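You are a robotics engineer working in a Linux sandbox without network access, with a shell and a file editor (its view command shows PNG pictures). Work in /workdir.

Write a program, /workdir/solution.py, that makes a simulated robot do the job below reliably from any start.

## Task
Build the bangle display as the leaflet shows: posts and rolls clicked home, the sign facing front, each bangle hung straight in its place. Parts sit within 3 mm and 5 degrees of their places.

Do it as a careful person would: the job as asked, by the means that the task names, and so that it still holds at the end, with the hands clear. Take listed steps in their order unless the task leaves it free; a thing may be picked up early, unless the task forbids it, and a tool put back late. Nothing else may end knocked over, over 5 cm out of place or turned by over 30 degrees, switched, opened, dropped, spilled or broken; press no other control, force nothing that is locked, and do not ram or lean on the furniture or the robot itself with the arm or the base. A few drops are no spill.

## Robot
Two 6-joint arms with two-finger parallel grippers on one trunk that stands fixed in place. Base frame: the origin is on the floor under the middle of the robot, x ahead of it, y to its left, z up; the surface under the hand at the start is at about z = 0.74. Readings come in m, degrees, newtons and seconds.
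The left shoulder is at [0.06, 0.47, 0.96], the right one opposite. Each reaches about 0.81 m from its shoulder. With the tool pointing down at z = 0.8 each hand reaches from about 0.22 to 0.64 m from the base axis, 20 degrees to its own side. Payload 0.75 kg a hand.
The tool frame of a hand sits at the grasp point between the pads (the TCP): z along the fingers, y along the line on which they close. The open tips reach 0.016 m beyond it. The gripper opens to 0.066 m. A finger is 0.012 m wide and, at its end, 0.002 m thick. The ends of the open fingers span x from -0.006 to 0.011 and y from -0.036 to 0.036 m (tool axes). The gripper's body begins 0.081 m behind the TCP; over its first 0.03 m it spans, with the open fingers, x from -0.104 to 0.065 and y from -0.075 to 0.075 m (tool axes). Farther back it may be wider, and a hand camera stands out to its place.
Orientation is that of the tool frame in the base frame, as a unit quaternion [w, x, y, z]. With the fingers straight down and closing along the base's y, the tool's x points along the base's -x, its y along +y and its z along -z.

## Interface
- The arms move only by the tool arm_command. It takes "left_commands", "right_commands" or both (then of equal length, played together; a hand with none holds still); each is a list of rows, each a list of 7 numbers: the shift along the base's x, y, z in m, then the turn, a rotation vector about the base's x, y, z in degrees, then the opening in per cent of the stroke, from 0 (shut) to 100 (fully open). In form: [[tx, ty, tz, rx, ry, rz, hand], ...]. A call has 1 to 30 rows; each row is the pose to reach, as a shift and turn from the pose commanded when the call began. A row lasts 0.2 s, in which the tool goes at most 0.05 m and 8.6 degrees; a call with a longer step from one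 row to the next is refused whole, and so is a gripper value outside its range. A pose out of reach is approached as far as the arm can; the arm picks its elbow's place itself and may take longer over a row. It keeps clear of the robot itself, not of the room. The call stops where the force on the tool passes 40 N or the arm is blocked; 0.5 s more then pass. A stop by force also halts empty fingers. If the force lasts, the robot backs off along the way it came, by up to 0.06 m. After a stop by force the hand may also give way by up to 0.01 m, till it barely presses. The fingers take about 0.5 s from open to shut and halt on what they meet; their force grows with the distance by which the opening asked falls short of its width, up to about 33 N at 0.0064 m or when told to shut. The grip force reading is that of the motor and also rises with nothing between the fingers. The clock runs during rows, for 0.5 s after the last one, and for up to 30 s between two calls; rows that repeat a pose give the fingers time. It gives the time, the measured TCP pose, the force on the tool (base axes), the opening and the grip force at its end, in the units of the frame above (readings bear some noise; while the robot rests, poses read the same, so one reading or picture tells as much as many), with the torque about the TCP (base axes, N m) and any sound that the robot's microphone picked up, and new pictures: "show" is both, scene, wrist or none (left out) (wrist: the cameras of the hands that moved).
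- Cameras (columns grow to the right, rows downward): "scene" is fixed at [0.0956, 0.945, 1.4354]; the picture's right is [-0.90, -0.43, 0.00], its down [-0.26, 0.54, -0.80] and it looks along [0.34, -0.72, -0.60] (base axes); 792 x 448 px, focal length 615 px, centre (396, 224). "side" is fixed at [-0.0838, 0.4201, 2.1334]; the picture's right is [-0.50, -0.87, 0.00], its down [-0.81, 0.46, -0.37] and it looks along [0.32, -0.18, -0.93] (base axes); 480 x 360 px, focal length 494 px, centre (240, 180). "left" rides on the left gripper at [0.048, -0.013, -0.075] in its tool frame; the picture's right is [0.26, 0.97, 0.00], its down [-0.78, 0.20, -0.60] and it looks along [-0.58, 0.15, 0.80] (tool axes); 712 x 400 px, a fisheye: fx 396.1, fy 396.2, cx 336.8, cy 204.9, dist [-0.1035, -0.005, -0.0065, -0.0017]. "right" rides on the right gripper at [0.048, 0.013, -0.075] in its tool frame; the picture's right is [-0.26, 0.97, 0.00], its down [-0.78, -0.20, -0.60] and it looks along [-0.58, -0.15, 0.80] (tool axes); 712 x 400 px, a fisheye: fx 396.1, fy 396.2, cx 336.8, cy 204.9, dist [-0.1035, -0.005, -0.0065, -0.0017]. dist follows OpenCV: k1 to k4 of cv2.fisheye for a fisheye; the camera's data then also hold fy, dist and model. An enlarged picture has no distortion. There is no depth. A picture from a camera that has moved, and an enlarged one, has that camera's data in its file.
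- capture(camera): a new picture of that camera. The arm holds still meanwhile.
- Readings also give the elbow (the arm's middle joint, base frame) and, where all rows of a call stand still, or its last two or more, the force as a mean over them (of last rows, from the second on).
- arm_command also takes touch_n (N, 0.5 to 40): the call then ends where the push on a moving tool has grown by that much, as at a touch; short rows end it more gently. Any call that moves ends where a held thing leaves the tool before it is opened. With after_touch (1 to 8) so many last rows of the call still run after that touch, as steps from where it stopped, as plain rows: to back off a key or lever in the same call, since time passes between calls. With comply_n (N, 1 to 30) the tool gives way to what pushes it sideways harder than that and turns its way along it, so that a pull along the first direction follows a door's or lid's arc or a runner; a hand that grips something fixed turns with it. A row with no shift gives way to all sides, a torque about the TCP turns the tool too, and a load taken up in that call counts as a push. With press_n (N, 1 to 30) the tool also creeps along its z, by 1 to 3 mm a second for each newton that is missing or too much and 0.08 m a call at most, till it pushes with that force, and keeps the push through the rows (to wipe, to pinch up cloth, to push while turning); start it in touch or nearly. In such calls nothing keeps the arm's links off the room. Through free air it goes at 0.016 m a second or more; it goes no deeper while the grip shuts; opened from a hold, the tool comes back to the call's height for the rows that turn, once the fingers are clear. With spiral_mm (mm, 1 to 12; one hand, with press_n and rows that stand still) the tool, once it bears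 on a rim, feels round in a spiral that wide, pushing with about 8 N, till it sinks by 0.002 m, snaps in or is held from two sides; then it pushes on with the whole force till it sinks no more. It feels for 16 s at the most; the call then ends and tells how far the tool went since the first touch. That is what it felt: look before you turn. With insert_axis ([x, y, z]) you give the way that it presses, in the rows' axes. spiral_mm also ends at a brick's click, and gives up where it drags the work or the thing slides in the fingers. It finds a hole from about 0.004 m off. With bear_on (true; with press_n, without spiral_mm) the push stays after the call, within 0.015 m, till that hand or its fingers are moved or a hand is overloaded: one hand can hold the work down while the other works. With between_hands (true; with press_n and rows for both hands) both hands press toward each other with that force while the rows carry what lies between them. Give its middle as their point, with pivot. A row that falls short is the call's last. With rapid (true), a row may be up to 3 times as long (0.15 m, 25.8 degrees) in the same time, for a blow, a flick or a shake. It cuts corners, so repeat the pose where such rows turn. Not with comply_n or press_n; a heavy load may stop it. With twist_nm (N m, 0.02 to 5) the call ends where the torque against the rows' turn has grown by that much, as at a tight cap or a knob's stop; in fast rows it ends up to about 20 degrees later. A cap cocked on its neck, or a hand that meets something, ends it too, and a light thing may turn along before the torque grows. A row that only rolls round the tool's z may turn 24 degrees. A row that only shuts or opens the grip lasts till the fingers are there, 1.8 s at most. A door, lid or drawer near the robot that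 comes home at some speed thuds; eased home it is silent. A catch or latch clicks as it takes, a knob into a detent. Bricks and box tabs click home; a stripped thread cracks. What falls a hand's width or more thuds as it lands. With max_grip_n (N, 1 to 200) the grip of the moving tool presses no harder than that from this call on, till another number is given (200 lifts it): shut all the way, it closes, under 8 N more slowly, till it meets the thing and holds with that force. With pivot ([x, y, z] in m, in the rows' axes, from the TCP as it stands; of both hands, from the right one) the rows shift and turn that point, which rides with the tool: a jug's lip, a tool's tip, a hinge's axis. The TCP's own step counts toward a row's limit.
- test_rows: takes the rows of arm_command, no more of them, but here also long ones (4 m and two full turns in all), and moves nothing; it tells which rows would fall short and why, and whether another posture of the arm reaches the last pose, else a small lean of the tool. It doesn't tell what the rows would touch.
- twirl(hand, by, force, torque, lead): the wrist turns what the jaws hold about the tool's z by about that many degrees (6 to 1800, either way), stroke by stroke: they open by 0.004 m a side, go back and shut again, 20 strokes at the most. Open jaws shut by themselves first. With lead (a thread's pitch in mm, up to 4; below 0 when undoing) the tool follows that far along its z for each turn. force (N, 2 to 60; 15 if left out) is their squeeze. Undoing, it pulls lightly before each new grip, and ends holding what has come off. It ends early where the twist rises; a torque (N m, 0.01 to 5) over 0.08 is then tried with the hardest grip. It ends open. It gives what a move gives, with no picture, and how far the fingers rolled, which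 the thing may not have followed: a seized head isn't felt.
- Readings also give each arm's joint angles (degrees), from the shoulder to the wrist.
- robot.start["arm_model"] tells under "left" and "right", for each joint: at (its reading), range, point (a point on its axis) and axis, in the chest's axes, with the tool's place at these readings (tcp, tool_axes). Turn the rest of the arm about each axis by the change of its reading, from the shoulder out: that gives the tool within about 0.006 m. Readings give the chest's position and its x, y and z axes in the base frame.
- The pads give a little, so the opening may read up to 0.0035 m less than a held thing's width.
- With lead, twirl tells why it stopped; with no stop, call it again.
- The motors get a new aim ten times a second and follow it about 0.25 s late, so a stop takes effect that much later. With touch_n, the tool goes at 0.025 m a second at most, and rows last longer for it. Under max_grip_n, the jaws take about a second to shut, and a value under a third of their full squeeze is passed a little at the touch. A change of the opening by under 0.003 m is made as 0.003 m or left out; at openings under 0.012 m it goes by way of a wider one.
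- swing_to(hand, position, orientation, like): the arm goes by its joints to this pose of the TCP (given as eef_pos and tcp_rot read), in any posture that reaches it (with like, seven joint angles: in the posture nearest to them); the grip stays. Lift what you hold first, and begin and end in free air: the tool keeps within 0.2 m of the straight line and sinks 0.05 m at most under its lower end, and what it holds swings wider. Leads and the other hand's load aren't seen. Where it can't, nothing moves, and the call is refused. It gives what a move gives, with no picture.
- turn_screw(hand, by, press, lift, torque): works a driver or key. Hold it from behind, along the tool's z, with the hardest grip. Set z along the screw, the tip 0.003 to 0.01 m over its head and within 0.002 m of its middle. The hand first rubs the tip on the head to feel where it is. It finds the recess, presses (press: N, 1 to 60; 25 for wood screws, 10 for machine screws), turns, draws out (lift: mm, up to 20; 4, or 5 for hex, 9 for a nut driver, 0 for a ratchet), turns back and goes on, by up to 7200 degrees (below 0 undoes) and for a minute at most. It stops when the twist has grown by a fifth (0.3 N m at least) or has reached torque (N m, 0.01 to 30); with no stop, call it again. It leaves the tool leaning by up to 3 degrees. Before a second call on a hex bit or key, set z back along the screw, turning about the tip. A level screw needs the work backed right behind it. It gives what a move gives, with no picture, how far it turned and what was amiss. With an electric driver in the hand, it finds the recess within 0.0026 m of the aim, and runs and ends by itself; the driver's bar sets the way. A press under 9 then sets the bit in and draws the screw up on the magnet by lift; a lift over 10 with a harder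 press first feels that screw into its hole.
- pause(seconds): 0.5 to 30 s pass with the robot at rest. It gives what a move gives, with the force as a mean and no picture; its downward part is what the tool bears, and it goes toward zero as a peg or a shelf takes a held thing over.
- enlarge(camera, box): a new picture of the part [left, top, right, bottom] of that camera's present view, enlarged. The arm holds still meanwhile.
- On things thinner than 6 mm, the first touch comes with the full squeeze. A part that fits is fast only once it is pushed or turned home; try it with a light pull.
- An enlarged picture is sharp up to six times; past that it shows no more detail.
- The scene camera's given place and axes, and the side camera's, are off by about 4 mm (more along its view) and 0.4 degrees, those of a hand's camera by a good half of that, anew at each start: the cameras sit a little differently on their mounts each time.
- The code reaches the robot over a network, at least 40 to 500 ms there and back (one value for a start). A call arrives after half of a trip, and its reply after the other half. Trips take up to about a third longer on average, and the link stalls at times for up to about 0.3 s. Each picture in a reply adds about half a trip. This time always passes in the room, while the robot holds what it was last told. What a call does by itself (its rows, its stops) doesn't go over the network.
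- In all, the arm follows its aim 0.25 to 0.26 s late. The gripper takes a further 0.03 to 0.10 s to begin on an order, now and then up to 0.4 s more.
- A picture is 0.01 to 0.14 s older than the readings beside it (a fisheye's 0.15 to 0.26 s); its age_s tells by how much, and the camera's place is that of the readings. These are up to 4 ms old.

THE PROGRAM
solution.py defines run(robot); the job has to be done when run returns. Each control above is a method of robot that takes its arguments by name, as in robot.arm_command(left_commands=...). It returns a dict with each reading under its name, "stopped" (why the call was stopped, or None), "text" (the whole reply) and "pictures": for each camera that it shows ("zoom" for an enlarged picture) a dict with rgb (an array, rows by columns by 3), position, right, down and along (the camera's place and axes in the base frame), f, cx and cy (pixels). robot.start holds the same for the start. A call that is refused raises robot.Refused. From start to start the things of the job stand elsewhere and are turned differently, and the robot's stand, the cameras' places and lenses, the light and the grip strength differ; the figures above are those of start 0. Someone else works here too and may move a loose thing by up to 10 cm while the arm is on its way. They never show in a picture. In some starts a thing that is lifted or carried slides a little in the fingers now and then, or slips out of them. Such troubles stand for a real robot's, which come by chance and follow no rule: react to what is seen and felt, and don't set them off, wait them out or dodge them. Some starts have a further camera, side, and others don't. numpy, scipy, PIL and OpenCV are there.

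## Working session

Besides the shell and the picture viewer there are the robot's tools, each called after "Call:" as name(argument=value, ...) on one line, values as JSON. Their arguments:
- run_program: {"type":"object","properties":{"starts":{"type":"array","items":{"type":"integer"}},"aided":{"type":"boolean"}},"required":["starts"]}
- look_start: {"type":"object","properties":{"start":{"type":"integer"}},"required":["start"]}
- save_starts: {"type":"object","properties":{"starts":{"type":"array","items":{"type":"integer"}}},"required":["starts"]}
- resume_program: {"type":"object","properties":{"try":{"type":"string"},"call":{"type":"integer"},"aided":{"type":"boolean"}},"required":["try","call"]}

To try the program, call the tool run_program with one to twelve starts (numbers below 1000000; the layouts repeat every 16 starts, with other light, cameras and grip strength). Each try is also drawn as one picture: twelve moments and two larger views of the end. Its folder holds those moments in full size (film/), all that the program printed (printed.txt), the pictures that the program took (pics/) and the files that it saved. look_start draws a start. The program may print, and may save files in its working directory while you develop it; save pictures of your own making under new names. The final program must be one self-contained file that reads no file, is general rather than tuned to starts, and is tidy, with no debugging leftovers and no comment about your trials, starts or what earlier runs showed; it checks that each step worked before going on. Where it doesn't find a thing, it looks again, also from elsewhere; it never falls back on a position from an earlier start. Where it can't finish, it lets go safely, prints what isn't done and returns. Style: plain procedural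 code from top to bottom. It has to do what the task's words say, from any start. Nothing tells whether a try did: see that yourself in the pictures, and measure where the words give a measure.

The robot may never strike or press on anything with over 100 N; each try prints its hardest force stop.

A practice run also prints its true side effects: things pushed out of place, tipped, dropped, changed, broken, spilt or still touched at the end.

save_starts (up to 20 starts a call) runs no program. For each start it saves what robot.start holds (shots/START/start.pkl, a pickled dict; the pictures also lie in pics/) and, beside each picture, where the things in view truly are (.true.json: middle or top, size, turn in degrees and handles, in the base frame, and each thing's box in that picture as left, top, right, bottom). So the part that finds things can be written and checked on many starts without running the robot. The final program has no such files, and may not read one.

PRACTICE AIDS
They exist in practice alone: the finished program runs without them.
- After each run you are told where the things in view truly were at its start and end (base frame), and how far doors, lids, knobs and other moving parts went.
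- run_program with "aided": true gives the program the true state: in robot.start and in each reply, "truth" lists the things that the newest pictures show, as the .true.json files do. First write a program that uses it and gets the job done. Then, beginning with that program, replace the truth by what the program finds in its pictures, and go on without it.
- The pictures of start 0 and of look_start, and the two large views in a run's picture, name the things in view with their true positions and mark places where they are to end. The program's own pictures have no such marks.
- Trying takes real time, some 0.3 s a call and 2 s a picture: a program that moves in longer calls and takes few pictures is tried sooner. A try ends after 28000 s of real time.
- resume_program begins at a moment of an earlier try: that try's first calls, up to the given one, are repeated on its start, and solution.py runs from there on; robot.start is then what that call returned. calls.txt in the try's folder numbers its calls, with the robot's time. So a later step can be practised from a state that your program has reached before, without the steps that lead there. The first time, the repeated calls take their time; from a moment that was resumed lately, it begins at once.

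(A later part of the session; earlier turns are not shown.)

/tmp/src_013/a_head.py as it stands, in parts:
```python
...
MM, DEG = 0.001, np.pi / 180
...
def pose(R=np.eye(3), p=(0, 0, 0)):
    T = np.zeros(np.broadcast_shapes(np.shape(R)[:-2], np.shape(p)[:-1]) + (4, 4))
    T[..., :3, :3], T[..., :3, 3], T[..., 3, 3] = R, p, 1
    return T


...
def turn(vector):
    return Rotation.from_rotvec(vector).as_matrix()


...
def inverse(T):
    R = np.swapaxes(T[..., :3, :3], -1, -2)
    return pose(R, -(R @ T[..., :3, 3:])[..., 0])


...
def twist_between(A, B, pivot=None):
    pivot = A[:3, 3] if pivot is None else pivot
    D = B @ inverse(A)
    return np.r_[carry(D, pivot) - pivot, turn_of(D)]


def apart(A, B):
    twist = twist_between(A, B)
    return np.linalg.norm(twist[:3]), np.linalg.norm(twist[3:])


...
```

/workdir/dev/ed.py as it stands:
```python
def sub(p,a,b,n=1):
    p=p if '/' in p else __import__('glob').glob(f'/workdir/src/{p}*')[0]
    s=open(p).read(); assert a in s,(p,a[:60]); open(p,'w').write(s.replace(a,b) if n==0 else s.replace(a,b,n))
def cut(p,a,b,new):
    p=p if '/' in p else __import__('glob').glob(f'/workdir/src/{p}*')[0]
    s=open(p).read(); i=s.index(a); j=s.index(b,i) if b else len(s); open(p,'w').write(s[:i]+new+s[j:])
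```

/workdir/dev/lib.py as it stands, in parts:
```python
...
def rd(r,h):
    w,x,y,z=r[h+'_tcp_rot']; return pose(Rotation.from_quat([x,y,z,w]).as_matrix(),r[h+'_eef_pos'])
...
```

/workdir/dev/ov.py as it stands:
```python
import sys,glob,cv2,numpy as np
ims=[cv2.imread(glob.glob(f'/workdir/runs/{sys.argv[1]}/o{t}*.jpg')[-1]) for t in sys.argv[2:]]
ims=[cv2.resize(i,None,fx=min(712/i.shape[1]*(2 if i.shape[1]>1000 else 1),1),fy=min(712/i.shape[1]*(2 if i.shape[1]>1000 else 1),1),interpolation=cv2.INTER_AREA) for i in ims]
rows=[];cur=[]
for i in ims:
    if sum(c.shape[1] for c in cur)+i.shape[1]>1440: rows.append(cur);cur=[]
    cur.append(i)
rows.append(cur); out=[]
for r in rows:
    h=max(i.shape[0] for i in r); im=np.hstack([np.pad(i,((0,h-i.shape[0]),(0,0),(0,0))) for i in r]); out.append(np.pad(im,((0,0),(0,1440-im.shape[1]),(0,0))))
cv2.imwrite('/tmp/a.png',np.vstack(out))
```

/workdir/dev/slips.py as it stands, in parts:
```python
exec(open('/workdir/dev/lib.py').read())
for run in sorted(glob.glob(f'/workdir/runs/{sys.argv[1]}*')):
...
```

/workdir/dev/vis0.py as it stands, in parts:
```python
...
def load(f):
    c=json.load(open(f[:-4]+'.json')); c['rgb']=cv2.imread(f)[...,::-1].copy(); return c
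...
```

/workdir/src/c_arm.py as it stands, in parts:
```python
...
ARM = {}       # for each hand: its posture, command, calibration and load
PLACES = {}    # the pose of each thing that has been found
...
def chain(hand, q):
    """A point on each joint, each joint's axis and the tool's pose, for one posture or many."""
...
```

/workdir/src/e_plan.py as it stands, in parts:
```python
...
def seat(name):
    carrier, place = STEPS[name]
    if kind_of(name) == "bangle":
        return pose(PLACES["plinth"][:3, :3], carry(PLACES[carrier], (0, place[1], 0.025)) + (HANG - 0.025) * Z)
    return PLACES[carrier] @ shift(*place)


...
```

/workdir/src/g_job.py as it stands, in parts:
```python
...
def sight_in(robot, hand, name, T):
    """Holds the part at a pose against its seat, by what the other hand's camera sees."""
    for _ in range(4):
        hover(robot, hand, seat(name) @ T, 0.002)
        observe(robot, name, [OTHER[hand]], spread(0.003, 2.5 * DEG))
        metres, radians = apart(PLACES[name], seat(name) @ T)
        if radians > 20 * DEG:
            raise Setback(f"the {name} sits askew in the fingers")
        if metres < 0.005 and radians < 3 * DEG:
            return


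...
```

```bash
cd /workdir && cat > /tmp/t.py <<'EOF'
import pickle,numpy as np
np.set_printoptions(suppress=True,linewidth=200,precision=2)
R=pickle.load(open('runs/016_start98/replies.pkl','rb'))
for n,name,kw,r,A in R:
    if 229<=n<=246: print(n,name,list(kw)[:1],r['time_s'],np.array(r['right_eef_pos'])*1e3,r['right_joint angles'],r['right_contact_force'])
EOF
python3 /tmp/t.py; grep -h -B3 "observed.*roll" runs/013_start9[79]/log.txt | sed 's/  */ /g' | cut -c1-110 | head -24
```

```text
229 arm_command ['left_commands'] 626.4 [ 375.8    7.5 1007.5] [63.7, 26.0, 0.0, 112.5, 24.6, -59.8, -118.4] [-1.2, -1.2, -0.1]
230 arm_command ['left_commands'] 628.2 [ 375.9    7.5 1007.5] [63.7, 26.0, 0.0, 112.5, 24.6, -59.7, -118.4] [-1.4, -1.6, 0.0]
231 arm_command ['right_commands'] 634.7 [525.7   3.9 918.6] [39.1, 45.8, 0.0, 55.4, 30.5, 47.0, -74.1] [-5.9, -4.6, -0.3]
232 arm_command ['right_commands'] 636.9 [525.9   4.3 918.4] [39.1, 45.8, 0.0, 55.4, 30.5, 46.8, -74.1] [0.7, 1.3, 2.8]
233 arm_command ['left_commands'] 644.5 [526.    3.1 915.9] [39.0, 45.9, 0.0, 55.6, 30.5, 46.8, -74.1] [-2.6, -2.3, 0.6]
235 arm_command ['left_commands'] 652.9 [526.2   2.5 914.4] [39.0, 46.1, 0.0, 55.6, 30.6, 46.8, -74.2] [-2.5, -0.7, 0.0]
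236 arm_command ['left_commands'] 655.9 [526.3   2.3 913.9] [39.0, 46.1, 0.0, 55.6, 30.6, 46.8, -74.2] [-1.9, -1.0, 0.9]
238 arm_command ['right_commands'] 659.3 [523.8   5.3 918.4] [39.5, 45.7, 0.0, 55.2, 29.2, 47.1, -72.5] [0.0, 1.3, 1.4]
239 arm_command ['left_commands'] 667.3 [524.    4.5 915.7] [39.5, 45.9, 0.0, 55.3, 29.2, 47.1, -72.6] [-2.6, -1.1, 0.6]
240 arm_command ['left_commands'] 668.5 [524.    4.4 915.4] [39.5, 46.0, 0.0, 55.3, 29.2, 47.1, -72.6] [-1.7, -1.6, -0.1]
242 arm_command ['left_commands'] 676.8 [524.3   4.1 914.1] [39.4, 46.1, 0.0, 55.3, 29.2, 47.1, -72.6] [-2.1, -1.4, -0.9]
243 arm_command ['left_commands'] 679.6 [524.4   4.  913.7] [39.4, 46.1, 0.0, 55.3, 29.2, 47.1, -72.6] [-1.1, -1.9, -0.3]
245 arm_command ['right_commands'] 682.8 [524.5   5.7 919. ] [39.5, 46.1, 0.0, 54.3, 29.0, 47.8, -71.8] [1.4, 1.3, 2.2]
246 arm_command ['left_commands'] 690.8 [524.4   5.  916.4] [39.4, 46.2, 0.0, 54.5, 29.0, 47.8, -71.9] [0.8, 0.2, 1.2]
172 put black roll t=472
175 ease 1 [-0.43 0.71 0.98]mm [-0.07 -0.24 0.18]deg trim [0. 0. 0. 0. 0. 0.]
181 refine black roll 2 0.90 [-1.84 2.52 2.43]mm [0.67 2.98 0.18]deg o181_017
181 observed black roll [-2.33 1.35 24.91]mm [0.47 2.64 0.15]deg truth ([0.484, 0.051, 0.884], 91.0, 3)
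--
191 let_go left t=521
192 grip left 41 -> 41.1 0.1
203 refine black roll 2 0.95 [0.13 0.07 0.12]mm [ 0.07 -0.27 -0.59]deg o203_018
203 observed black roll [0.04 0.11 0.12]mm [ 0.07 -0.27 -0.6 ]deg truth ([0.485, 0.05, 0.859], 90.0, 0)
--
242 put cream roll t=669
244 ease 1 [ 0.28 -1.22 -1.44]mm [-0.18 -0. -0.13]deg trim [0. 0. 0. 0. 0. 0.]
249 refine cream roll 2 0.92 [ 0.29 -3.41 -0.71]mm [-0.82 -0.7 0.31]deg o249_023
249 observed cream roll [-1.02 -3.95 15.83]mm [-1.3 -0.49 0.36]deg truth ([0.55, 0.047, 0.95], -89.0, 1)
250 ease 1 [ 0.6 -1.26 -0.84]mm [-0.03 -0.02 -0.16]deg trim [0. 0. 0. 0. 0. 0.]
254 refine cream roll 2 0.97 [-0.15 0.51 -0.29]mm [-0.12 1.3 -0.35]deg o254_024
254 observed cream roll [-0.49 -0.47 17.54]mm [-0.46 1.5 -0.41]deg truth ([0.55, 0.049, 0.952], -90.0, 1)
--
265 let_go right t=728
266 grip right 41 -> 40.7 0.1
274 refine cream roll 2 0.93 [-0.14 -0.2 0.07]mm [ 0.2 -0.45 -0.26]deg o274_025
274 observed cream roll [-0.18 -0.19 0.07]mm [ 0.2 -0.45 -0.25]deg truth ([0.55, 0.05, 0.934], -90.0, 0)
--
154 put black roll t=459
```

```bash
cd /workdir && cat > /tmp/e5.py <<'EOF'
import sys; sys.path.insert(0,'/workdir/dev')
from ed import *
sub('g','''        metres, radians = apart(PLACES[name], seat(name) @ T)
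        if radians > 20 * DEG:
''','''        miss = twist_between(PLACES[name], seat(name) @ T)
        metres, radians = np.linalg.norm(miss[:3] * [1, 1, 0.4]), np.linalg.norm(miss[3:])
        if radians > 20 * DEG:
''')
EOF
python3 /tmp/e5.py; dev/mk
```

```text
(no output)
```

Call:
run_program(starts=[114,117,118,119,121,122,123,124,125,126,127,128], aided=true)

```text
start 114: the program ran to its end; ended at 1459 s after 491 calls; force stops 0; side effects: none; picture: runs/017_start114/film.png
truly, at the start (base frame, m): orange bangle middle [0.389, -0.129, 0.745], turned -79.0 degrees; blue bangle middle [0.407, 0.114, 0.745], turned -147.0 degrees; pink bangle middle [0.389, -0.278, 0.745], turned -94.0 degrees; green bangle middle [0.371, 0.26, 0.745], turned -82.0 degrees; name sign middle [0.41, -0.001, 0.76], turned -89.0 degrees; short post middle [0.515, 0.238, 0.747], turned 171.0 degrees; black roll middle [0.644, 0.195, 0.753], turned -104.0 degrees; tall post middle [0.479, -0.266, 0.748], turned 1.0 degrees; cream roll middle [0.608, -0.194, 0.759], turned -68.0 degrees; marble plinth middle [0.555, 0.0, 0.752], turned -90.0 degrees
truly, at the end (base frame, m): orange bangle middle [0.534, 0.047, 0.849], turned 0.0 degrees; blue bangle middle [0.537, -0.048, 0.849], turned 180.0 degrees; pink bangle middle [0.602, 0.047, 0.925], turned -180.0 degrees; green bangle middle [0.6, -0.047, 0.925], turned 0.0 degrees; name sign middle [0.502, 0.0, 0.77], turned -91.0 degrees; short post middle [0.536, 0.0, 0.8], turned 91.0 degrees; black roll middle [0.536, 0.0, 0.859], turned -88.0 degrees; tall post middle [0.601, -0.001, 0.838], turned 89.0 degrees; cream roll middle [0.601, -0.001, 0.934], turned -91.0 degrees
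Setback: the cream roll is not where it was.
The display is built.

start 117: the program ran to its end; ended at 1410 s after 461 calls; force stops 0; side effects: none; picture: runs/017_start117/film.png
truly, at the start (base frame, m): orange bangle middle [0.308, -0.033, 0.745], turned 161.0 degrees; blue bangle middle [0.277, 0.195, 0.745], turned 133.0 degrees; pink bangle middle [0.318, -0.301, 0.745], turned -75.0 degrees; green bangle middle [0.356, 0.345, 0.745], turned -69.0 degrees; name sign middle [0.293, 0.099, 0.76], turned 160.0 degrees; short post middle [0.512, 0.205, 0.747], turned 148.0 degrees; black roll middle [0.441, 0.279, 0.759], turned -90.0 degrees; tall post middle [0.425, -0.168, 0.748], turned -16.0 degrees; cream roll middle [0.564, -0.139, 0.759], turned -104.0 degrees; marble plinth middle [0.455, 0.05, 0.752], turned -90.0 degrees; leaflet middle [0.697, 0.309, 0.873], turned -79.0 degrees
truly, at the end (base frame, m): orange bangle middle [0.434, 0.098, 0.849], turned -180.0 degrees; blue bangle middle [0.435, 0.004, 0.85], turned 0.0 degrees; pink bangle middle [0.5, 0.097, 0.924], turned 180.0 degrees; green bangle middle [0.499, 0.004, 0.925], turned -1.0 degrees; name sign middle [0.401, 0.051, 0.77], turned -91.0 degrees; short post middle [0.435, 0.051, 0.8], turned 91.0 degrees; black roll middle [0.435, 0.051, 0.859], turned -89.0 degrees; tall post middle [0.5, 0.05, 0.838], turned 89.0 degrees; cream roll middle [0.5, 0.05, 0.934], turned -91.0 degrees; leaflet middle [0.697, 0.309, 0.873], turned -79.0 degrees
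The display is built.

start 118: the program ran to its end; ended at 1493 s after 480 calls; force stops 0; side effects: none; picture: runs/017_start118/film.png
truly, at the start (base frame, m): orange bangle middle [0.313, -0.138, 0.745], turned -6.0 degrees; blue bangle middle [0.304, 0.172, 0.745], turned -67.0 degrees; pink bangle middle [0.287, -0.27, 0.745], turned -93.0 degrees; green bangle middle [0.354, 0.32, 0.745], turned -145.0 degrees; name sign middle [0.307, 0.006, 0.76], turned 172.0 degrees; short post middle [0.454, 0.184, 0.747], turned 151.0 degrees; black roll middle [0.529, 0.196, 0.759], turned -92.0 degrees; tall post middle [0.456, -0.278, 0.748], turned 18.0 degrees; cream roll middle [0.542, -0.245, 0.759], turned -97.0 degrees; marble plinth middle [0.455, 0.0, 0.752], turned -90.0 degrees
truly, at the end (base frame, m): orange bangle middle [0.435, 0.047, 0.85], turned 0.0 degrees; blue bangle middle [0.435, -0.048, 0.849], turned -180.0 degrees; pink bangle middle [0.5, 0.046, 0.925], turned -179.0 degrees; green bangle middle [0.5, -0.046, 0.924], turned 180.0 degrees; name sign middle [0.401, 0.0, 0.77], turned -90.0 degrees; short post middle [0.435, 0.0, 0.8], turned 91.0 degrees; black roll middle [0.435, 0.0, 0.859], turned -90.0 degrees; tall post middle [0.5, 0.0, 0.838], turned 89.0 degrees; cream roll middle [0.5, 0.0, 0.934], turned -90.0 degrees
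Setback: the cream roll is not where it was.
The display is built.

start 119: the program ran to its end; ended at 1479 s after 536 calls; force stops 0; side effects: none; picture: runs/017_start119/film.png
truly, at the start (base frame, m): orange bangle middle [0.416, -0.141, 0.745], turned -114.0 degrees; blue bangle middle [0.379, 0.166, 0.745], turned -118.0 degrees; pink bangle middle [0.415, -0.251, 0.745], turned -175.0 degrees; green bangle middle [0.379, 0.286, 0.745], turned -108.0 degrees; name sign middle [0.378, 0.045, 0.76], turned 137.0 degrees; short post middle [0.478, 0.216, 0.747], turned 176.0 degrees; black roll middle [0.673, 0.172, 0.759], turned -75.0 degrees; tall post middle [0.542, -0.246, 0.748], turned 9.0 degrees; cream roll middle [0.668, -0.233, 0.759], turned -105.0 degrees; marble plinth middle [0.555, 0.0, 0.752], turned -90.0 degrees
truly, at the end (base frame, m): orange bangle middle [0.534, 0.048, 0.849], turned -1.0 degrees; blue bangle middle [0.536, -0.046, 0.85], turned 179.0 degrees; pink bangle middle [0.6, 0.048, 0.924], turned -2.0 degrees; green bangle middle [0.6, -0.046, 0.924], turned 0.0 degrees; name sign middle [0.501, 0.001, 0.77], turned -90.0 degrees; short post middle [0.535, 0.001, 0.8], turned 90.0 degrees; black roll middle [0.535, 0.001, 0.859], turned -89.0 degrees; tall post middle [0.6, 0.0, 0.838], turned 89.0 degrees; cream roll middle [0.6, 0.0, 0.934], turned -90.0 degrees
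Setback: the cream roll slipped out.
The display is built.

start 121: the program ran to its end; ended at 1607 s after 522 calls; force stops 0; side effects: none; picture: runs/017_start121/film.png
truly, at the start (base frame, m): orange bangle middle [0.301, -0.055, 0.745], turned 85.0 degrees; blue bangle middle [0.304, 0.244, 0.745], turned -91.0 degrees; pink bangle middle [0.379, -0.166, 0.745], turned -60.0 degrees; green bangle middle [0.41, 0.417, 0.745], turned 95.0 degrees; name sign middle [0.374, 0.038, 0.76], turned 165.0 degrees; short post middle [0.422, 0.22, 0.747], turned -169.0 degrees; black roll middle [0.592, 0.255, 0.759], turned -78.0 degrees; tall post middle [0.48, -0.202, 0.748], turned 11.0 degrees; cream roll middle [0.63, -0.191, 0.759], turned -55.0 degrees; marble plinth middle [0.505, 0.05, 0.752], turned -90.0 degrees
truly, at the end (base frame, m): orange bangle middle [0.485, 0.098, 0.849], turned -179.0 degrees; blue bangle middle [0.486, 0.004, 0.85], turned -179.0 degrees; pink bangle middle [0.55, 0.098, 0.924], turned 1.0 degrees; green bangle middle [0.551, 0.003, 0.924], turned -180.0 degrees; name sign middle [0.452, 0.05, 0.77], turned -90.0 degrees; short post middle [0.485, 0.049, 0.8], turned 91.0 degrees; black roll middle [0.485, 0.049, 0.859], turned -90.0 degrees; tall post middle [0.55, 0.05, 0.838], turned -90.0 degrees; cream roll middle [0.55, 0.05, 0.934], turned -89.0 degrees
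Setback: the cream roll is not seen where it should be.
The display is built.

start 122: the program ran to its end; ended at 1500 s after 453 calls; force stops 0; side effects: none; picture: runs/017_start122/film.png
truly, at the start (base frame, m): orange bangle middle [0.27, -0.102, 0.745], turned -79.0 degrees; blue bangle middle [0.279, 0.151, 0.745], turned 154.0 degrees; pink bangle middle [0.287, -0.268, 0.745], turned -90.0 degrees; green bangle middle [0.294, 0.272, 0.745], turned -58.0 degrees; name sign middle [0.292, -0.018, 0.76], turned -23.0 degrees; short post middle [0.392, 0.281, 0.747], turned -174.0 degrees; black roll middle [0.477, 0.257, 0.759], turned -97.0 degrees; tall post middle [0.414, -0.182, 0.748], turned 33.0 degrees; cream roll middle [0.564, -0.161, 0.759], turned -116.0 degrees; marble plinth middle [0.455, 0.05, 0.752], turned -90.0 degrees
truly, at the end (base frame, m): orange bangle middle [0.434, 0.098, 0.849], turned 2.0 degrees; blue bangle middle [0.436, 0.003, 0.849], turned 0.0 degrees; pink bangle middle [0.501, 0.096, 0.925], turned 0.0 degrees; green bangle middle [0.498, 0.004, 0.924], turned -179.0 degrees; name sign middle [0.401, 0.05, 0.77], turned -90.0 degrees; short post middle [0.435, 0.05, 0.8], turned 91.0 degrees; black roll middle [0.435, 0.05, 0.859], turned -89.0 degrees; tall post middle [0.5, 0.05, 0.838], turned 89.0 degrees; cream roll middle [0.5, 0.05, 0.934], turned -92.0 degrees; leaflet middle [0.652, 0.417, 0.873], turned -94.0 degrees
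The display is built.

start 123: the program ran to its end; ended at 1617 s after 601 calls; force stops 0; side effects: none; picture: runs/017_start123/film.png
truly, at the start (base frame, m): orange bangle middle [0.429, -0.092, 0.745], turned 60.0 degrees; blue bangle middle [0.43, 0.182, 0.745], turned -93.0 degrees; pink bangle middle [0.438, -0.24, 0.745], turned -92.0 degrees; green bangle middle [0.482, 0.401, 0.745], turned 156.0 degrees; name sign middle [0.444, 0.083, 0.76], turned -75.0 degrees; short post middle [0.537, 0.207, 0.747], turned 165.0 degrees; black roll middle [0.712, 0.241, 0.759], turned -104.0 degrees; tall post middle [0.523, -0.196, 0.748], turned -6.0 degrees; cream roll middle [0.684, -0.151, 0.759], turned -96.0 degrees; marble plinth middle [0.605, 0.05, 0.752], turned -90.0 degrees
truly, at the end (base frame, m): orange bangle middle [0.584, 0.099, 0.85], turned 180.0 degrees; blue bangle middle [0.588, 0.005, 0.85], turned 1.0 degrees; pink bangle middle [0.651, 0.1, 0.924], turned 2.0 degrees; green bangle middle [0.651, 0.006, 0.925], turned -179.0 degrees; name sign middle [0.552, 0.051, 0.77], turned -89.0 degrees; short post middle [0.586, 0.052, 0.8], turned 92.0 degrees; black roll middle [0.586, 0.052, 0.859], turned -88.0 degrees; tall post middle [0.651, 0.052, 0.838], turned -89.0 degrees; cream roll middle [0.651, 0.052, 0.934], turned -90.0 degrees
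Setback: the sign sits badly.
Setback: the tall post does not go in.
The display is built.

start 124: the program ran to its end; ended at 1740 s after 660 calls; force stops 0; side effects: none; picture: runs/017_start124/film.png
truly, at the start (base frame, m): orange bangle middle [0.4, -0.119, 0.745], turned -91.0 degrees; blue bangle middle [0.432, 0.201, 0.745], turned -71.0 degrees; pink bangle middle [0.437, -0.234, 0.745], turned -69.0 degrees; green bangle middle [0.549, 0.4, 0.745], turned 36.0 degrees; name sign middle [0.406, 0.004, 0.76], turned 54.0 degrees; short post middle [0.566, 0.267, 0.747], turned -150.0 degrees; black roll middle [0.676, 0.301, 0.759], turned -94.0 degrees; tall post middle [0.529, -0.204, 0.748], turned 8.0 degrees; cream roll middle [0.633, -0.194, 0.759], turned -122.0 degrees
truly, at the end (base frame, m): orange bangle middle [0.586, 0.1, 0.849], turned 1.0 degrees; blue bangle middle [0.585, 0.005, 0.849], turned 0.0 degrees; pink bangle middle [0.651, 0.1, 0.924], turned -179.0 degrees; green bangle middle [0.65, 0.004, 0.925], turned 0.0 degrees; name sign middle [0.551, 0.051, 0.77], turned -90.0 degrees; short post middle [0.585, 0.051, 0.8], turned 90.0 degrees; black roll middle [0.585, 0.051, 0.859], turned -90.0 degrees; tall post middle [0.65, 0.052, 0.838], turned -89.0 degrees; cream roll middle [0.65, 0.052, 0.934], turned -90.0 degrees
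Setback: the sign sits badly.
Setback: no hand reaches the sign.
Setback: the sign is not to be found.
Setback: the sign is not to be found.
Setback: the grip missed the short post.
The display is built.

start 125: the program ran to its end; ended at 1812 s after 542 calls; force stops 0; side effects: none; picture: runs/017_start125/film.png
truly, at the start (base frame, m): orange bangle middle [0.367, -0.129, 0.745], turned -96.0 degrees; blue bangle middle [0.308, 0.198, 0.745], turned -104.0 degrees; pink bangle middle [0.309, -0.25, 0.745], turned -68.0 degrees; green bangle middle [0.42, 0.404, 0.745], turned -110.0 degrees; name sign middle [0.321, 0.087, 0.76], turned 151.0 degrees; short post middle [0.436, 0.248, 0.747], turned 169.0 degrees; black roll middle [0.521, 0.253, 0.753], turned 110.0 degrees; tall post middle [0.482, -0.217, 0.748], turned 4.0 degrees; cream roll middle [0.633, -0.11, 0.759], turned -109.0 degrees; marble plinth middle [0.505, 0.05, 0.752], turned -90.0 degrees
truly, at the end (base frame, m): orange bangle middle [0.485, 0.096, 0.85], turned 0.0 degrees; blue bangle middle [0.486, 0.002, 0.849], turned 180.0 degrees; pink bangle middle [0.55, 0.097, 0.924], turned -179.0 degrees; green bangle middle [0.55, 0.004, 0.924], turned 180.0 degrees; name sign middle [0.451, 0.05, 0.77], turned -90.0 degrees; short post middle [0.485, 0.05, 0.8], turned 91.0 degrees; black roll middle [0.485, 0.05, 0.859], turned 91.0 degrees; tall post middle [0.55, 0.05, 0.838], turned -89.0 degrees; cream roll middle [0.55, 0.05, 0.934], turned -90.0 degrees
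Setback: the blue bangle sits badly.
The display is built.

start 126: the program ran to its end; ended at 1819 s after 659 calls; force stops 0; side effects: none; picture: runs/017_start126/film.png
truly, at the start (base frame, m): orange bangle middle [0.397, -0.158, 0.745], turned -157.0 degrees; blue bangle middle [0.469, 0.167, 0.745], turned 57.0 degrees; pink bangle middle [0.397, -0.287, 0.745], turned -97.0 degrees; green bangle middle [0.433, 0.341, 0.745], turned -83.0 degrees; name sign middle [0.399, 0.052, 0.76], turned -173.0 degrees; short post middle [0.558, 0.232, 0.747], turned 175.0 degrees; black roll middle [0.634, 0.23, 0.759], turned -88.0 degrees; tall post middle [0.491, -0.269, 0.748], turned 1.0 degrees; cream roll middle [0.616, -0.264, 0.753], turned 110.0 degrees; marble plinth middle [0.555, 0.0, 0.752], turned -90.0 degrees
truly, at the end (base frame, m): orange bangle middle [0.536, 0.048, 0.849], turned 179.0 degrees; blue bangle middle [0.533, -0.046, 0.849], turned -1.0 degrees; pink bangle middle [0.6, 0.047, 0.925], turned 0.0 degrees; green bangle middle [0.598, -0.046, 0.925], turned 179.0 degrees; name sign middle [0.5, 0.001, 0.77], turned -91.0 degrees; short post middle [0.534, 0.001, 0.8], turned 90.0 degrees; black roll middle [0.534, 0.001, 0.859], turned -92.0 degrees; tall post middle [0.599, 0.0, 0.838], turned 88.0 degrees; cream roll middle [0.599, 0.0, 0.934], turned -91.0 degrees
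Setback: the sign sits badly.
Setback: the black roll is not where it was.
Setback: the black roll is not where it was.
Setback: the black roll is not where it was.
The display is built.

start 127: the program ran to its end; ended at 1929 s after 730 calls; force stops 0; side effects: bangle blue on the floor; picture: runs/017_start127/film.png
truly, at the start (base frame, m): orange bangle middle [0.272, -0.083, 0.745], turned -100.0 degrees; blue bangle middle [0.312, 0.126, 0.745], turned -107.0 degrees; pink bangle middle [0.278, -0.249, 0.745], turned 154.0 degrees; green bangle middle [0.372, 0.413, 0.745], turned -37.0 degrees; name sign middle [0.262, 0.019, 0.76], turned -93.0 degrees; short post middle [0.378, 0.242, 0.747], turned -148.0 degrees; black roll middle [0.568, 0.243, 0.759], turned -112.0 degrees; tall post middle [0.395, -0.183, 0.748], turned 6.0 degrees; cream roll middle [0.459, -0.172, 0.759], turned -94.0 degrees; marble plinth middle [0.455, 0.05, 0.752], turned -90.0 degrees
truly, at the end (base frame, m): orange bangle middle [0.272, -0.083, 0.745], turned -100.0 degrees; blue bangle middle [0.719, 0.55, 0.039], turned -109.0 degrees; pink bangle middle [0.278, -0.249, 0.745], turned 154.0 degrees; green bangle middle [0.372, 0.413, 0.745], turned -37.0 degrees; name sign middle [0.402, 0.05, 0.77], turned -91.0 degrees; short post middle [0.435, 0.05, 0.8], turned 91.0 degrees; black roll middle [0.435, 0.05, 0.859], turned -90.0 degrees; tall post middle [0.5, 0.049, 0.838], turned -91.0 degrees; cream roll middle [0.5, 0.049, 0.934], turned -90.0 degrees
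Setback: the blue bangle slipped out.
Setback: the blue bangle is not to be found.
Setback: the blue bangle is not to be found.
Setback: the blue bangle is not to be found.
Setback: the blue bangle is not to be found.
Setback: the blue bangle is not to be found.
Setback: the blue bangle is not to be found.
Setback: the blue bangle is not to be found.
Setback: the blue bangle is not to be found.
Setback: the blue bangle is not to be found.
Not done: blue bangle, orange bangle, green bangle, pink bangle.

start 128: the program ran to its end; ended at 1346 s after 477 calls; force stops 0; side effects: none; picture: runs/017_start128/film.png
truly, at the start (base frame, m): orange bangle middle [0.265, 0.007, 0.745], turned 99.0 degrees; blue bangle middle [0.255, 0.292, 0.745], turned -97.0 degrees; pink bangle middle [0.258, -0.113, 0.745], turned -111.0 degrees; green bangle middle [0.365, 0.432, 0.745], turned -5.0 degrees; name sign middle [0.359, 0.268, 0.76], turned -97.0 degrees; short post middle [0.41, 0.314, 0.747], turned -178.0 degrees; black roll middle [0.478, 0.43, 0.753], turned 100.0 degrees; tall post middle [0.394, -0.105, 0.748], turned -25.0 degrees; cream roll middle [0.52, -0.08, 0.759], turned -85.0 degrees; marble plinth middle [0.455, 0.15, 0.752], turned -90.0 degrees; leaflet middle [0.669, 0.408, 0.873], turned -91.0 degrees
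truly, at the end (base frame, m): orange bangle middle [0.435, 0.196, 0.85], turned 179.0 degrees; blue bangle middle [0.436, 0.103, 0.849], turned 179.0 degrees; pink bangle middle [0.498, 0.198, 0.924], turned 0.0 degrees; green bangle middle [0.502, 0.102, 0.924], turned -1.0 degrees; name sign middle [0.401, 0.15, 0.77], turned -90.0 degrees; short post middle [0.435, 0.15, 0.8], turned 91.0 degrees; black roll middle [0.435, 0.15, 0.859], turned 90.0 degrees; tall post middle [0.5, 0.15, 0.838], turned -89.0 degrees; cream roll middle [0.5, 0.15, 0.934], turned -88.0 degrees; leaflet middle [0.669, 0.408, 0.873], turned -91.0 degrees; marble plinth middle [0.455, 0.15, 0.752], turned -90.0 degrees
The display is built.
```

```bash
cd /workdir; grep -n "SETBACK" runs/017*/log.txt | sed 's/  */ /g; s/runs.017_start//; s/.log.txt:[0-9]*:/ /' | cut -c1-100 | grep -v "127.*not to be"; dev/lg 017_start127 250 330 "anchor|bear" | tail -42
```

```text
114 217 SETBACK the cream roll is not where it was
118 190 SETBACK the cream roll is not where it was
119 256 SETBACK the cream roll slipped out
121 244 SETBACK the cream roll is not seen where it should be
123  59 SETBACK the sign sits badly
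123 235 SETBACK the tall post does not go in
124  81 SETBACK the sign sits badly
124 109 SETBACK no hand reaches the sign
124 141 SETBACK the sign is not to be found
124 173 SETBACK the sign is not to be found
124 219 SETBACK the grip missed the short post
125 332 SETBACK the blue bangle sits badly
126  61 SETBACK the sign sits badly
126 254 SETBACK the black roll is not where it was
126 279 SETBACK the black roll is not where it was
126 306 SETBACK the black roll is not where it was
127 267 SETBACK the blue bangle slipped out
253 refine cream roll 2 0.84 [0.7 -0.35 0.2]mm [0.04 -0.66 1.28]deg o253_026
253 observed cream roll [0.2 0.04 0.2]mm [0.04 -0.66 1.32]deg truth ([0.5, 0.049, 0.934], -90.0, 0)
253 build_in blue bangle t=717
253 locate blue bangle t=717
255 located blue bangle [314. 127. 745.] err [2. 1. -0.] z [-0.83 0.56 -0.] o255_027
255 pick blue bangle t=723
255 choice right z [0.51 0.44 -0.74] y [-0.65 0.76 -0.] at [16. 14. -31.] [72. 45. 85. -59. 26. 80.]
260 refine blue bangle 1 0.85 [0.96 -0.22 0.2]mm [-0.08 -0.04 -0.]deg o260_028
264 ease 3 [-0.85 -0.47 0.64]mm [0.22 0.16 0.08]deg trim [-0.1 0.04 0.2 -0.4 -0.22 0.45]
265 grip right 0 -> 9.0 31.5
266 put blue bangle t=755
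267 >> arm_command stopped in row 28 (right hand): the held thing left the tool; the commanded pose is now the measured one ['heard: thud']
267 SETBACK the blue bangle slipped out
267 free_hands t=762
268 >> arm_command ['heard: thud, thud, thud']
269 swing right
270 survey t=770
272 swing left
288 found blue bangle [819. -303. 758.] [100. -853. 719.]
288 build_in blue bangle t=807
288 locate blue bangle t=807
293 refine blue bangle 2 0.02 [1.48 -0.7 0.67]mm [0.53 2.01 -0.09]deg o293_029
293 refine blue bangle 2 0.02 [1.85 -0.97 0.91]mm [0.67 2.6 -0.03]deg o293_030
293 refine blue bangle 2 0.02 [1.02 0.85 1.11]mm [-0.8 3.52 1.48]deg o293_031
293 refine blue bangle 2 0.00 [0. -0. 0.]mm [0. 0. 0.]deg o293_032
296 refine blue bangle 3 0.01 [0.3 0.03 0.23]mm [0.66 0.29 -0.69]deg o296_033
296 refine blue bangle 3 0.04 [1.5 -0.62 0.18]mm [3.57 0.3 -3.28]deg o296_034
296 refine blue bangle 3 0.00 [0.45 -0.05 0.22]mm [-0.4 -0.92 0.56]deg o296_035
296 refine blue bangle 3 0.00 [0. -0. 0.]mm [0. 0. 0.]deg o296_036
298 refine blue bangle 3 0.12 [-0.03 -0.03 -0.1]mm [-0.82 0.14 0.76]deg o298_037
298 refine blue bangle 3 0.00 [-0.15 0.23 -0.46]mm [-0.13 -0.51 -0.22]deg o298_038
302 refine blue bangle 3 0.17 [0.64 -0.1 -0.31]mm [-0.4 0.92 0.18]deg o302_039
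302 refine blue bangle 3 0.23 [0.33 0.21 0.7]mm [0.74 0.59 -0.86]deg o302_040
302 refine blue bangle 3 0.14 [0.09 0.02 -0.08]mm [-1.22 0.22 0.96]deg o302_041
302 refine blue bangle 3 0.00 [0. -0. 0.]mm [0. 0. 0.]deg o302_042
303 SETBACK the blue bangle is not to be found
303 free_hands t=846
305 survey t=857
```

```bash
cd /workdir && cat dev/rp.py; python3 dev/rp.py 017_start127 265 272 right "blue bangle" | cut -c1-220; cat > /tmp/t.py <<'EOF'
exec(open('dev/lib.py').read())
R=pickle.load(open('runs/017_start127/replies.pkl','rb'))
for i,(n,name,kw,r,A) in enumerate(R):
    if n==267:
        ARM.update(A); T0=chain('right',A['right']['aim'])[2]
        rows=np.array(kw['right_commands']); print(len(rows), r['time_s']-R[i-1][3]['time_s'])
        for k in range(0,len(rows),3):
            T=pose(turn(rows[k,3:6]*DEG)@T0[:3,:3],T0[:3,3]+rows[k,:3]); B=T@inverse(A['right']['grasp']); print(k+1,B[:3,3]*1e3,'axis',B[:3,1])
        B=rd(r,'right')@inverse(A['right']['grasp']); print('stop',B[:3,3],B[:3,1])
EOF
python3 /tmp/t.py; grep -h "slipped\|left the tool" runs/*/log.txt | sed 's/  */ /g' | cut -c1-150
```

```text
import sys,glob,pickle,numpy as np
np.set_printoptions(suppress=True,linewidth=220,precision=3)
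run=glob.glob(f'/workdir/runs/{sys.argv[1]}')[0]; a,b=int(sys.argv[2]),int(sys.argv[3]); h=sys.argv[4]; names=sys.argv[5].split(',') if len(sys.argv)>5 else []
for n,name,kw,r,A in pickle.load(open(run+'/replies.pkl','rb')):
    if a<=n<=b:
        k=[x for x in kw if x.endswith('commands')]
        print(n,name[:7],(k[0][0]+str(len(kw[k[0]]))) if k else '',f"t{r['time_s']:.0f}",np.array(r[h+'_eef_pos']),'F',np.array(r[h+'_contact_force']).round(),f"w{r[h+'_width']*1e3:.1f} g{r[h+'_grip_force']:.0f}",*[(t['centre'],t['yaw'],t['tilt']) for t in r.get('truth') or [] if any(x in t['name'] for x in names)])
265 arm_com r3 t753 [0.341 0.09  0.76 ] F [-2. -5.  2.] w9.0 g32 ([0.311, 0.126, 0.745], -104.0, 1)
266 arm_com r8 t755 [0.341 0.087 0.795] F [ 2.  6. -5.] w9.0 g32 ([0.312, 0.123, 0.782], -104.0, 1)
267 arm_com r30 t762 [ 0.454 -0.177  1.45 ] F [0. 1. 2.] w0.0 g25 ([0.26, -0.668, 0.771], -95.0, 70)
268 arm_com r24 t768 [ 0.352 -0.409  1.104] F [3. 2. 2.] w0.0 g25 ([0.719, 0.55, 0.039], -109.0, 90)
269 swing_t  t768 [ 0.361 -0.408  1.097] F [ 0. -1.  1.] w0.0 g25 ([0.719, 0.55, 0.039], -109.0, 90)
270 arm_com r3 t770 [ 0.361 -0.407  1.096] F [ 2. -1.  1.] w65.9 g0 ([0.719, 0.55, 0.039], -109.0, 90)
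271 arm_com l18 t774 [ 0.361 -0.407  1.095] F [ 1. -1.  2.] w65.9 g0 ([0.719, 0.55, 0.039], -109.0, 90)
272 swing_t  t775 [ 0.361 -0.407  1.095] F [-0. -1.  0.] w65.9 g0 ([0.719, 0.55, 0.039], -109.0, 90)
30 6.7999999999999545
1 [329.81 123.03 803.2 ] axis [ 0.02  0.   -1.  ]
4 [359.63 131.86 866.56] axis [ 0.03  0.14 -0.99]
7 [399.08 125.78 954.56] axis [ 0.06  0.32 -0.95]
10 [ 433.3   106.23 1045.36] axis [ 0.1   0.48 -0.87]
13 [ 459.48   73.98 1137.02] axis [ 0.17  0.62 -0.77]
16 [ 475.1    30.51 1227.5 ] axis [ 0.24  0.73 -0.64]
19 [ 478.06  -22.08 1314.71] axis [ 0.3   0.82 -0.49]
22 [ 466.83  -81.15 1396.61] axis [ 0.37  0.87 -0.33]
25 [ 440.57 -143.71 1471.23] axis [ 0.41  0.9  -0.17]
28 [ 445.73 -143.7  1460.28] axis [ 0.39  0.91 -0.15]
stop [ 0.44 -0.15  1.47] [ 0.41  0.9  -0.14]
286 >> arm_command stopped in row 6 (right hand): the held thing left the tool; the commanded pose is now the measured one ['stopped in row 6 (right h
286 SETBACK the cream roll slipped out
286 Traceback (most recent call last): | 1697, in run | 1703, in experiment | 1560, in build_in | 1422, in pick | 418, in glide | 375, in play | 349, 
256 >> arm_command stopped in row 5 (right hand): the held thing left the tool; the commanded pose is now the measured one []
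256 SETBACK the cream roll slipped out
267 >> arm_command stopped in row 28 (right hand): the held thing left the tool; the commanded pose is now the measured one ['heard: thud']
267 SETBACK the blue bangle slipped out
```

View /workdir/runs/017_start127/film.png

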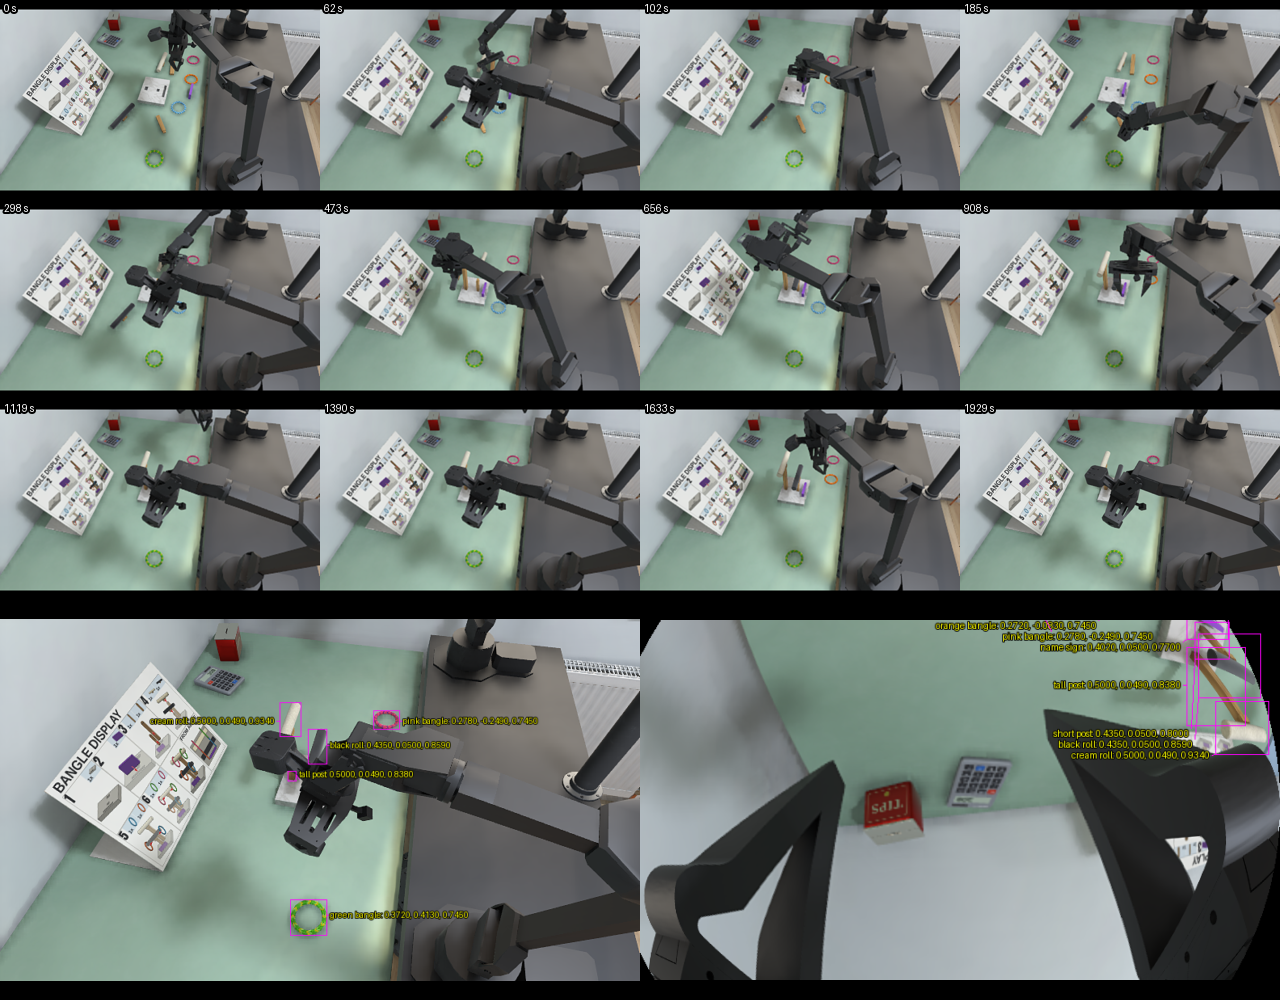

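```bash
cd /workdir && dev/lg 017_start123 36 100 "anchor|go off|swing|found" | head -36; dev/lg 017_start126 45 62 "anchor|go off|swing"; dev/lg 017_start124 62 82 "anchor|go off|swing"
```

```text
 37 ease 2 [0.39 1.38 -0.21]mm [0.08 -0.03 -0.16]deg trim [0.03 0.03 0.38 0.34 0.09 -0.13]
 43 refine sign 2 0.76 [0.14 1.34 -3.01]mm [1.17 -1.81 1.49]deg o043_003
 43 observed sign [-0.48 -0.24 28.41]mm [-5.85 4.11 1.46]deg truth ([0.551, 0.051, 0.798], -90.0, 9)
 47 ease 4 [0.18 0.42 -0.13]mm [-0.01 0.03 0.1]deg trim [0.02 -0.16 0.63 -0.27 -0.31 0.25]
 49 bear 2 42 part-seat [0.66 1.71 0.47]mm [0.66 -0.74 -0.46]deg F[-10.9 7.6 9.3] w10.9
 50 bear 0 5 part-seat [0.62 1.24 0.57]mm [0.17 0.01 -0.14]deg F[-8.2 5.9 4.1] w10.9
 50 let_go left t=145
 51 grip left 27 -> 26.7 0.0
 59 refine sign 2 0.65 [-5.31 0.89 -0.55]mm [-0.16 10.5 -0.26]deg o059_004
 59 observed sign [-5.59 -0.17 -0.55]mm [-0.15 10.5 -0.16]deg truth ([0.55, 0.051, 0.77], -91.0, 0)
 59 SETBACK the sign sits badly
 59 free_hands t=169
 61 survey t=179
 78 build_in sign t=215
 78 locate sign t=215
 83 refine sign 2 0.43 [0.18 4.02 -4.79]mm [5.33 -5.41 -3.67]deg o083_005
 83 refine sign 2 0.39 [1.96 -2.39 -3.68]mm [5.54 -13.93 3.03]deg o083_006
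 83 refine sign 2 0.42 [4.82 1.39 0.1]mm [4.35 -11.29 -5.02]deg o083_007
 83 refine sign 2 0.54 [5.22 -0.49 1.79]mm [0.06 -10.74 -0.86]deg o083_008
 84 refine sign 3 0.23 [-0.33 -1.32 6.38]mm [-6.35 -2.12 1.47]deg o084_009
 84 refine sign 3 0.25 [0.09 0.16 -0.1]mm [-0.84 -8.64 -2.11]deg o084_010
 84 refine sign 3 0.34 [-0.45 -0.84 -5.2]mm [4.95 -14.43 -4.54]deg o084_011
 84 refine sign 3 0.37 [5.3 -0.7 0.3]mm [-0.51 -11.19 -0.61]deg o084_012
 85 refine sign 3 0.42 [2.73 1.34 -4.91]mm [4.27 -12.84 -3.14]deg o085_013
 85 refine sign 3 0.44 [-0.57 0.92 -2.47]mm [1.46 -14.03 -3.96]deg o085_014
 85 refine sign 3 0.40 [-7.84 -4.02 3.94]mm [3.9 -4.6 -3.68]deg o085_015
 85 refine sign 3 0.60 [4.79 -1.09 0.75]mm [0.72 -11.32 0.61]deg o085_016
 85 located sign [550. 48. 770.] err [-0. -3. 0.] z [-0.01 -0.01 1.] o085_017
 88 refine sign 2 0.65 [-0.14 0.01 0.9]mm [-0.53 0.94 -1.27]deg o088_018
 88 observed sign [-1.25 0.21 1.09]mm [-0. 0.12 -0.39]deg truth ([0.55, 0.051, 0.77], -91.0, 0)
 88 build_in short post t=243
 88 locate short post t=243
 90 located short post [536. 206. 747.] err [-1. -1. 0.] z [0.27 0.96 0.] o090_019
 90 pick short post t=248
 90 choice left z [-0.13 -0.45 -0.88] y [-0.96 0.27 0.] at [-9. 0. 68.] [-15. 49. 70. -30. 65. -75.]
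 95 refine short post 1 0.90 [0. 0.43 1.19]mm [-0.02 -0.27 -0.07]deg o095_020
 46 refine sign 2 0.80 [0.22 -0.2 -0.77]mm [-0.37 -0.88 0.29]deg o046_004
 46 observed sign [-0.79 4.1 34.1]mm [6.75 4.65 0.27]deg truth ([0.502, 0.002, 0.803], -90.0, 9)
 50 ease 4 [-0.96 -0.35 -0.26]mm [-0.18 0.22 0.16]deg trim [0.02 -0.1 0.54 -0.03 0.01 -0.07]
 52 bear 2 42 part-seat [0.58 1.53 4.84]mm [-0.09 -0.8 0.55]deg F[-3.3 -3.1 8.1] w10.9
 53 bear 0 5 part-seat [0.07 3.07 4.86]mm [0.54 -0.76 0.32]deg F[2.7 1.9 1.6] w10.9
 53 let_go right t=150
 54 grip right 27 -> 26.9 0.0
 61 refine sign 2 0.99 [0.51 -1.24 6.97]mm [-9.71 -0.11 0.02]deg o061_005
 61 observed sign [-0.95 -1.37 6.97]mm [-9.71 -0.12 -0.05]deg truth ([0.501, 0.002, 0.776], -90.0, 10)
 61 SETBACK the sign sits badly
 61 free_hands t=172
 65 refine sign 2 0.62 [0.16 -0.04 0.85]mm [0.21 0.06 0.51]deg o065_006
 65 observed sign [-0.99 -2.15 32.53]mm [-6.78 6.12 0.68]deg truth ([0.552, 0.05, 0.8], -90.0, 9)
 68 ease 3 [0.17 -0.42 0.81]mm [-0.27 0.04 0.11]deg trim [0.09 -0.01 0.35 -0.18 0.02 -0.07]
 70 bear 2 42 part-seat [0.42 2.46 1.7]mm [0.61 -0.51 -0.24]deg F[-5. 3.5 7.9] w11.0
 71 bear 0 5 part-seat [0.6 1.44 1.75]mm [-0.06 -0.03 0.01]deg F[-3.1 3.5 3.1] w11.0
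 71 let_go left t=195
 72 grip left 27 -> 26.8 0.0
 81 refine sign 2 0.66 [0.89 -1.36 1.35]mm [-2.71 0.26 -2.68]deg o081_007
 81 observed sign [-1.1 2.28 1.35]mm [-2.71 0.26 -2.62]deg truth ([0.551, 0.051, 0.77], -91.0, 0)
 81 SETBACK the sign sits badly
 81 free_hands t=224
```

```bash
cd /workdir && python3 dev/ov.py 017_start123 059 088; cp /tmp/a.png /tmp/b.png; python3 dev/ov.py 017_start124 081; python3 -c "
from PIL import Image
a=Image.open('/tmp/b.png');b=Image.open('/tmp/a.png');c=Image.new('RGB',(1440,a.height+b.height));c.paste(a,(0,0));c.paste(b,(0,a.height));c.resize((1008,int(c.height*.7))).save('/tmp/a.png')"
```

```text
(no output)
```

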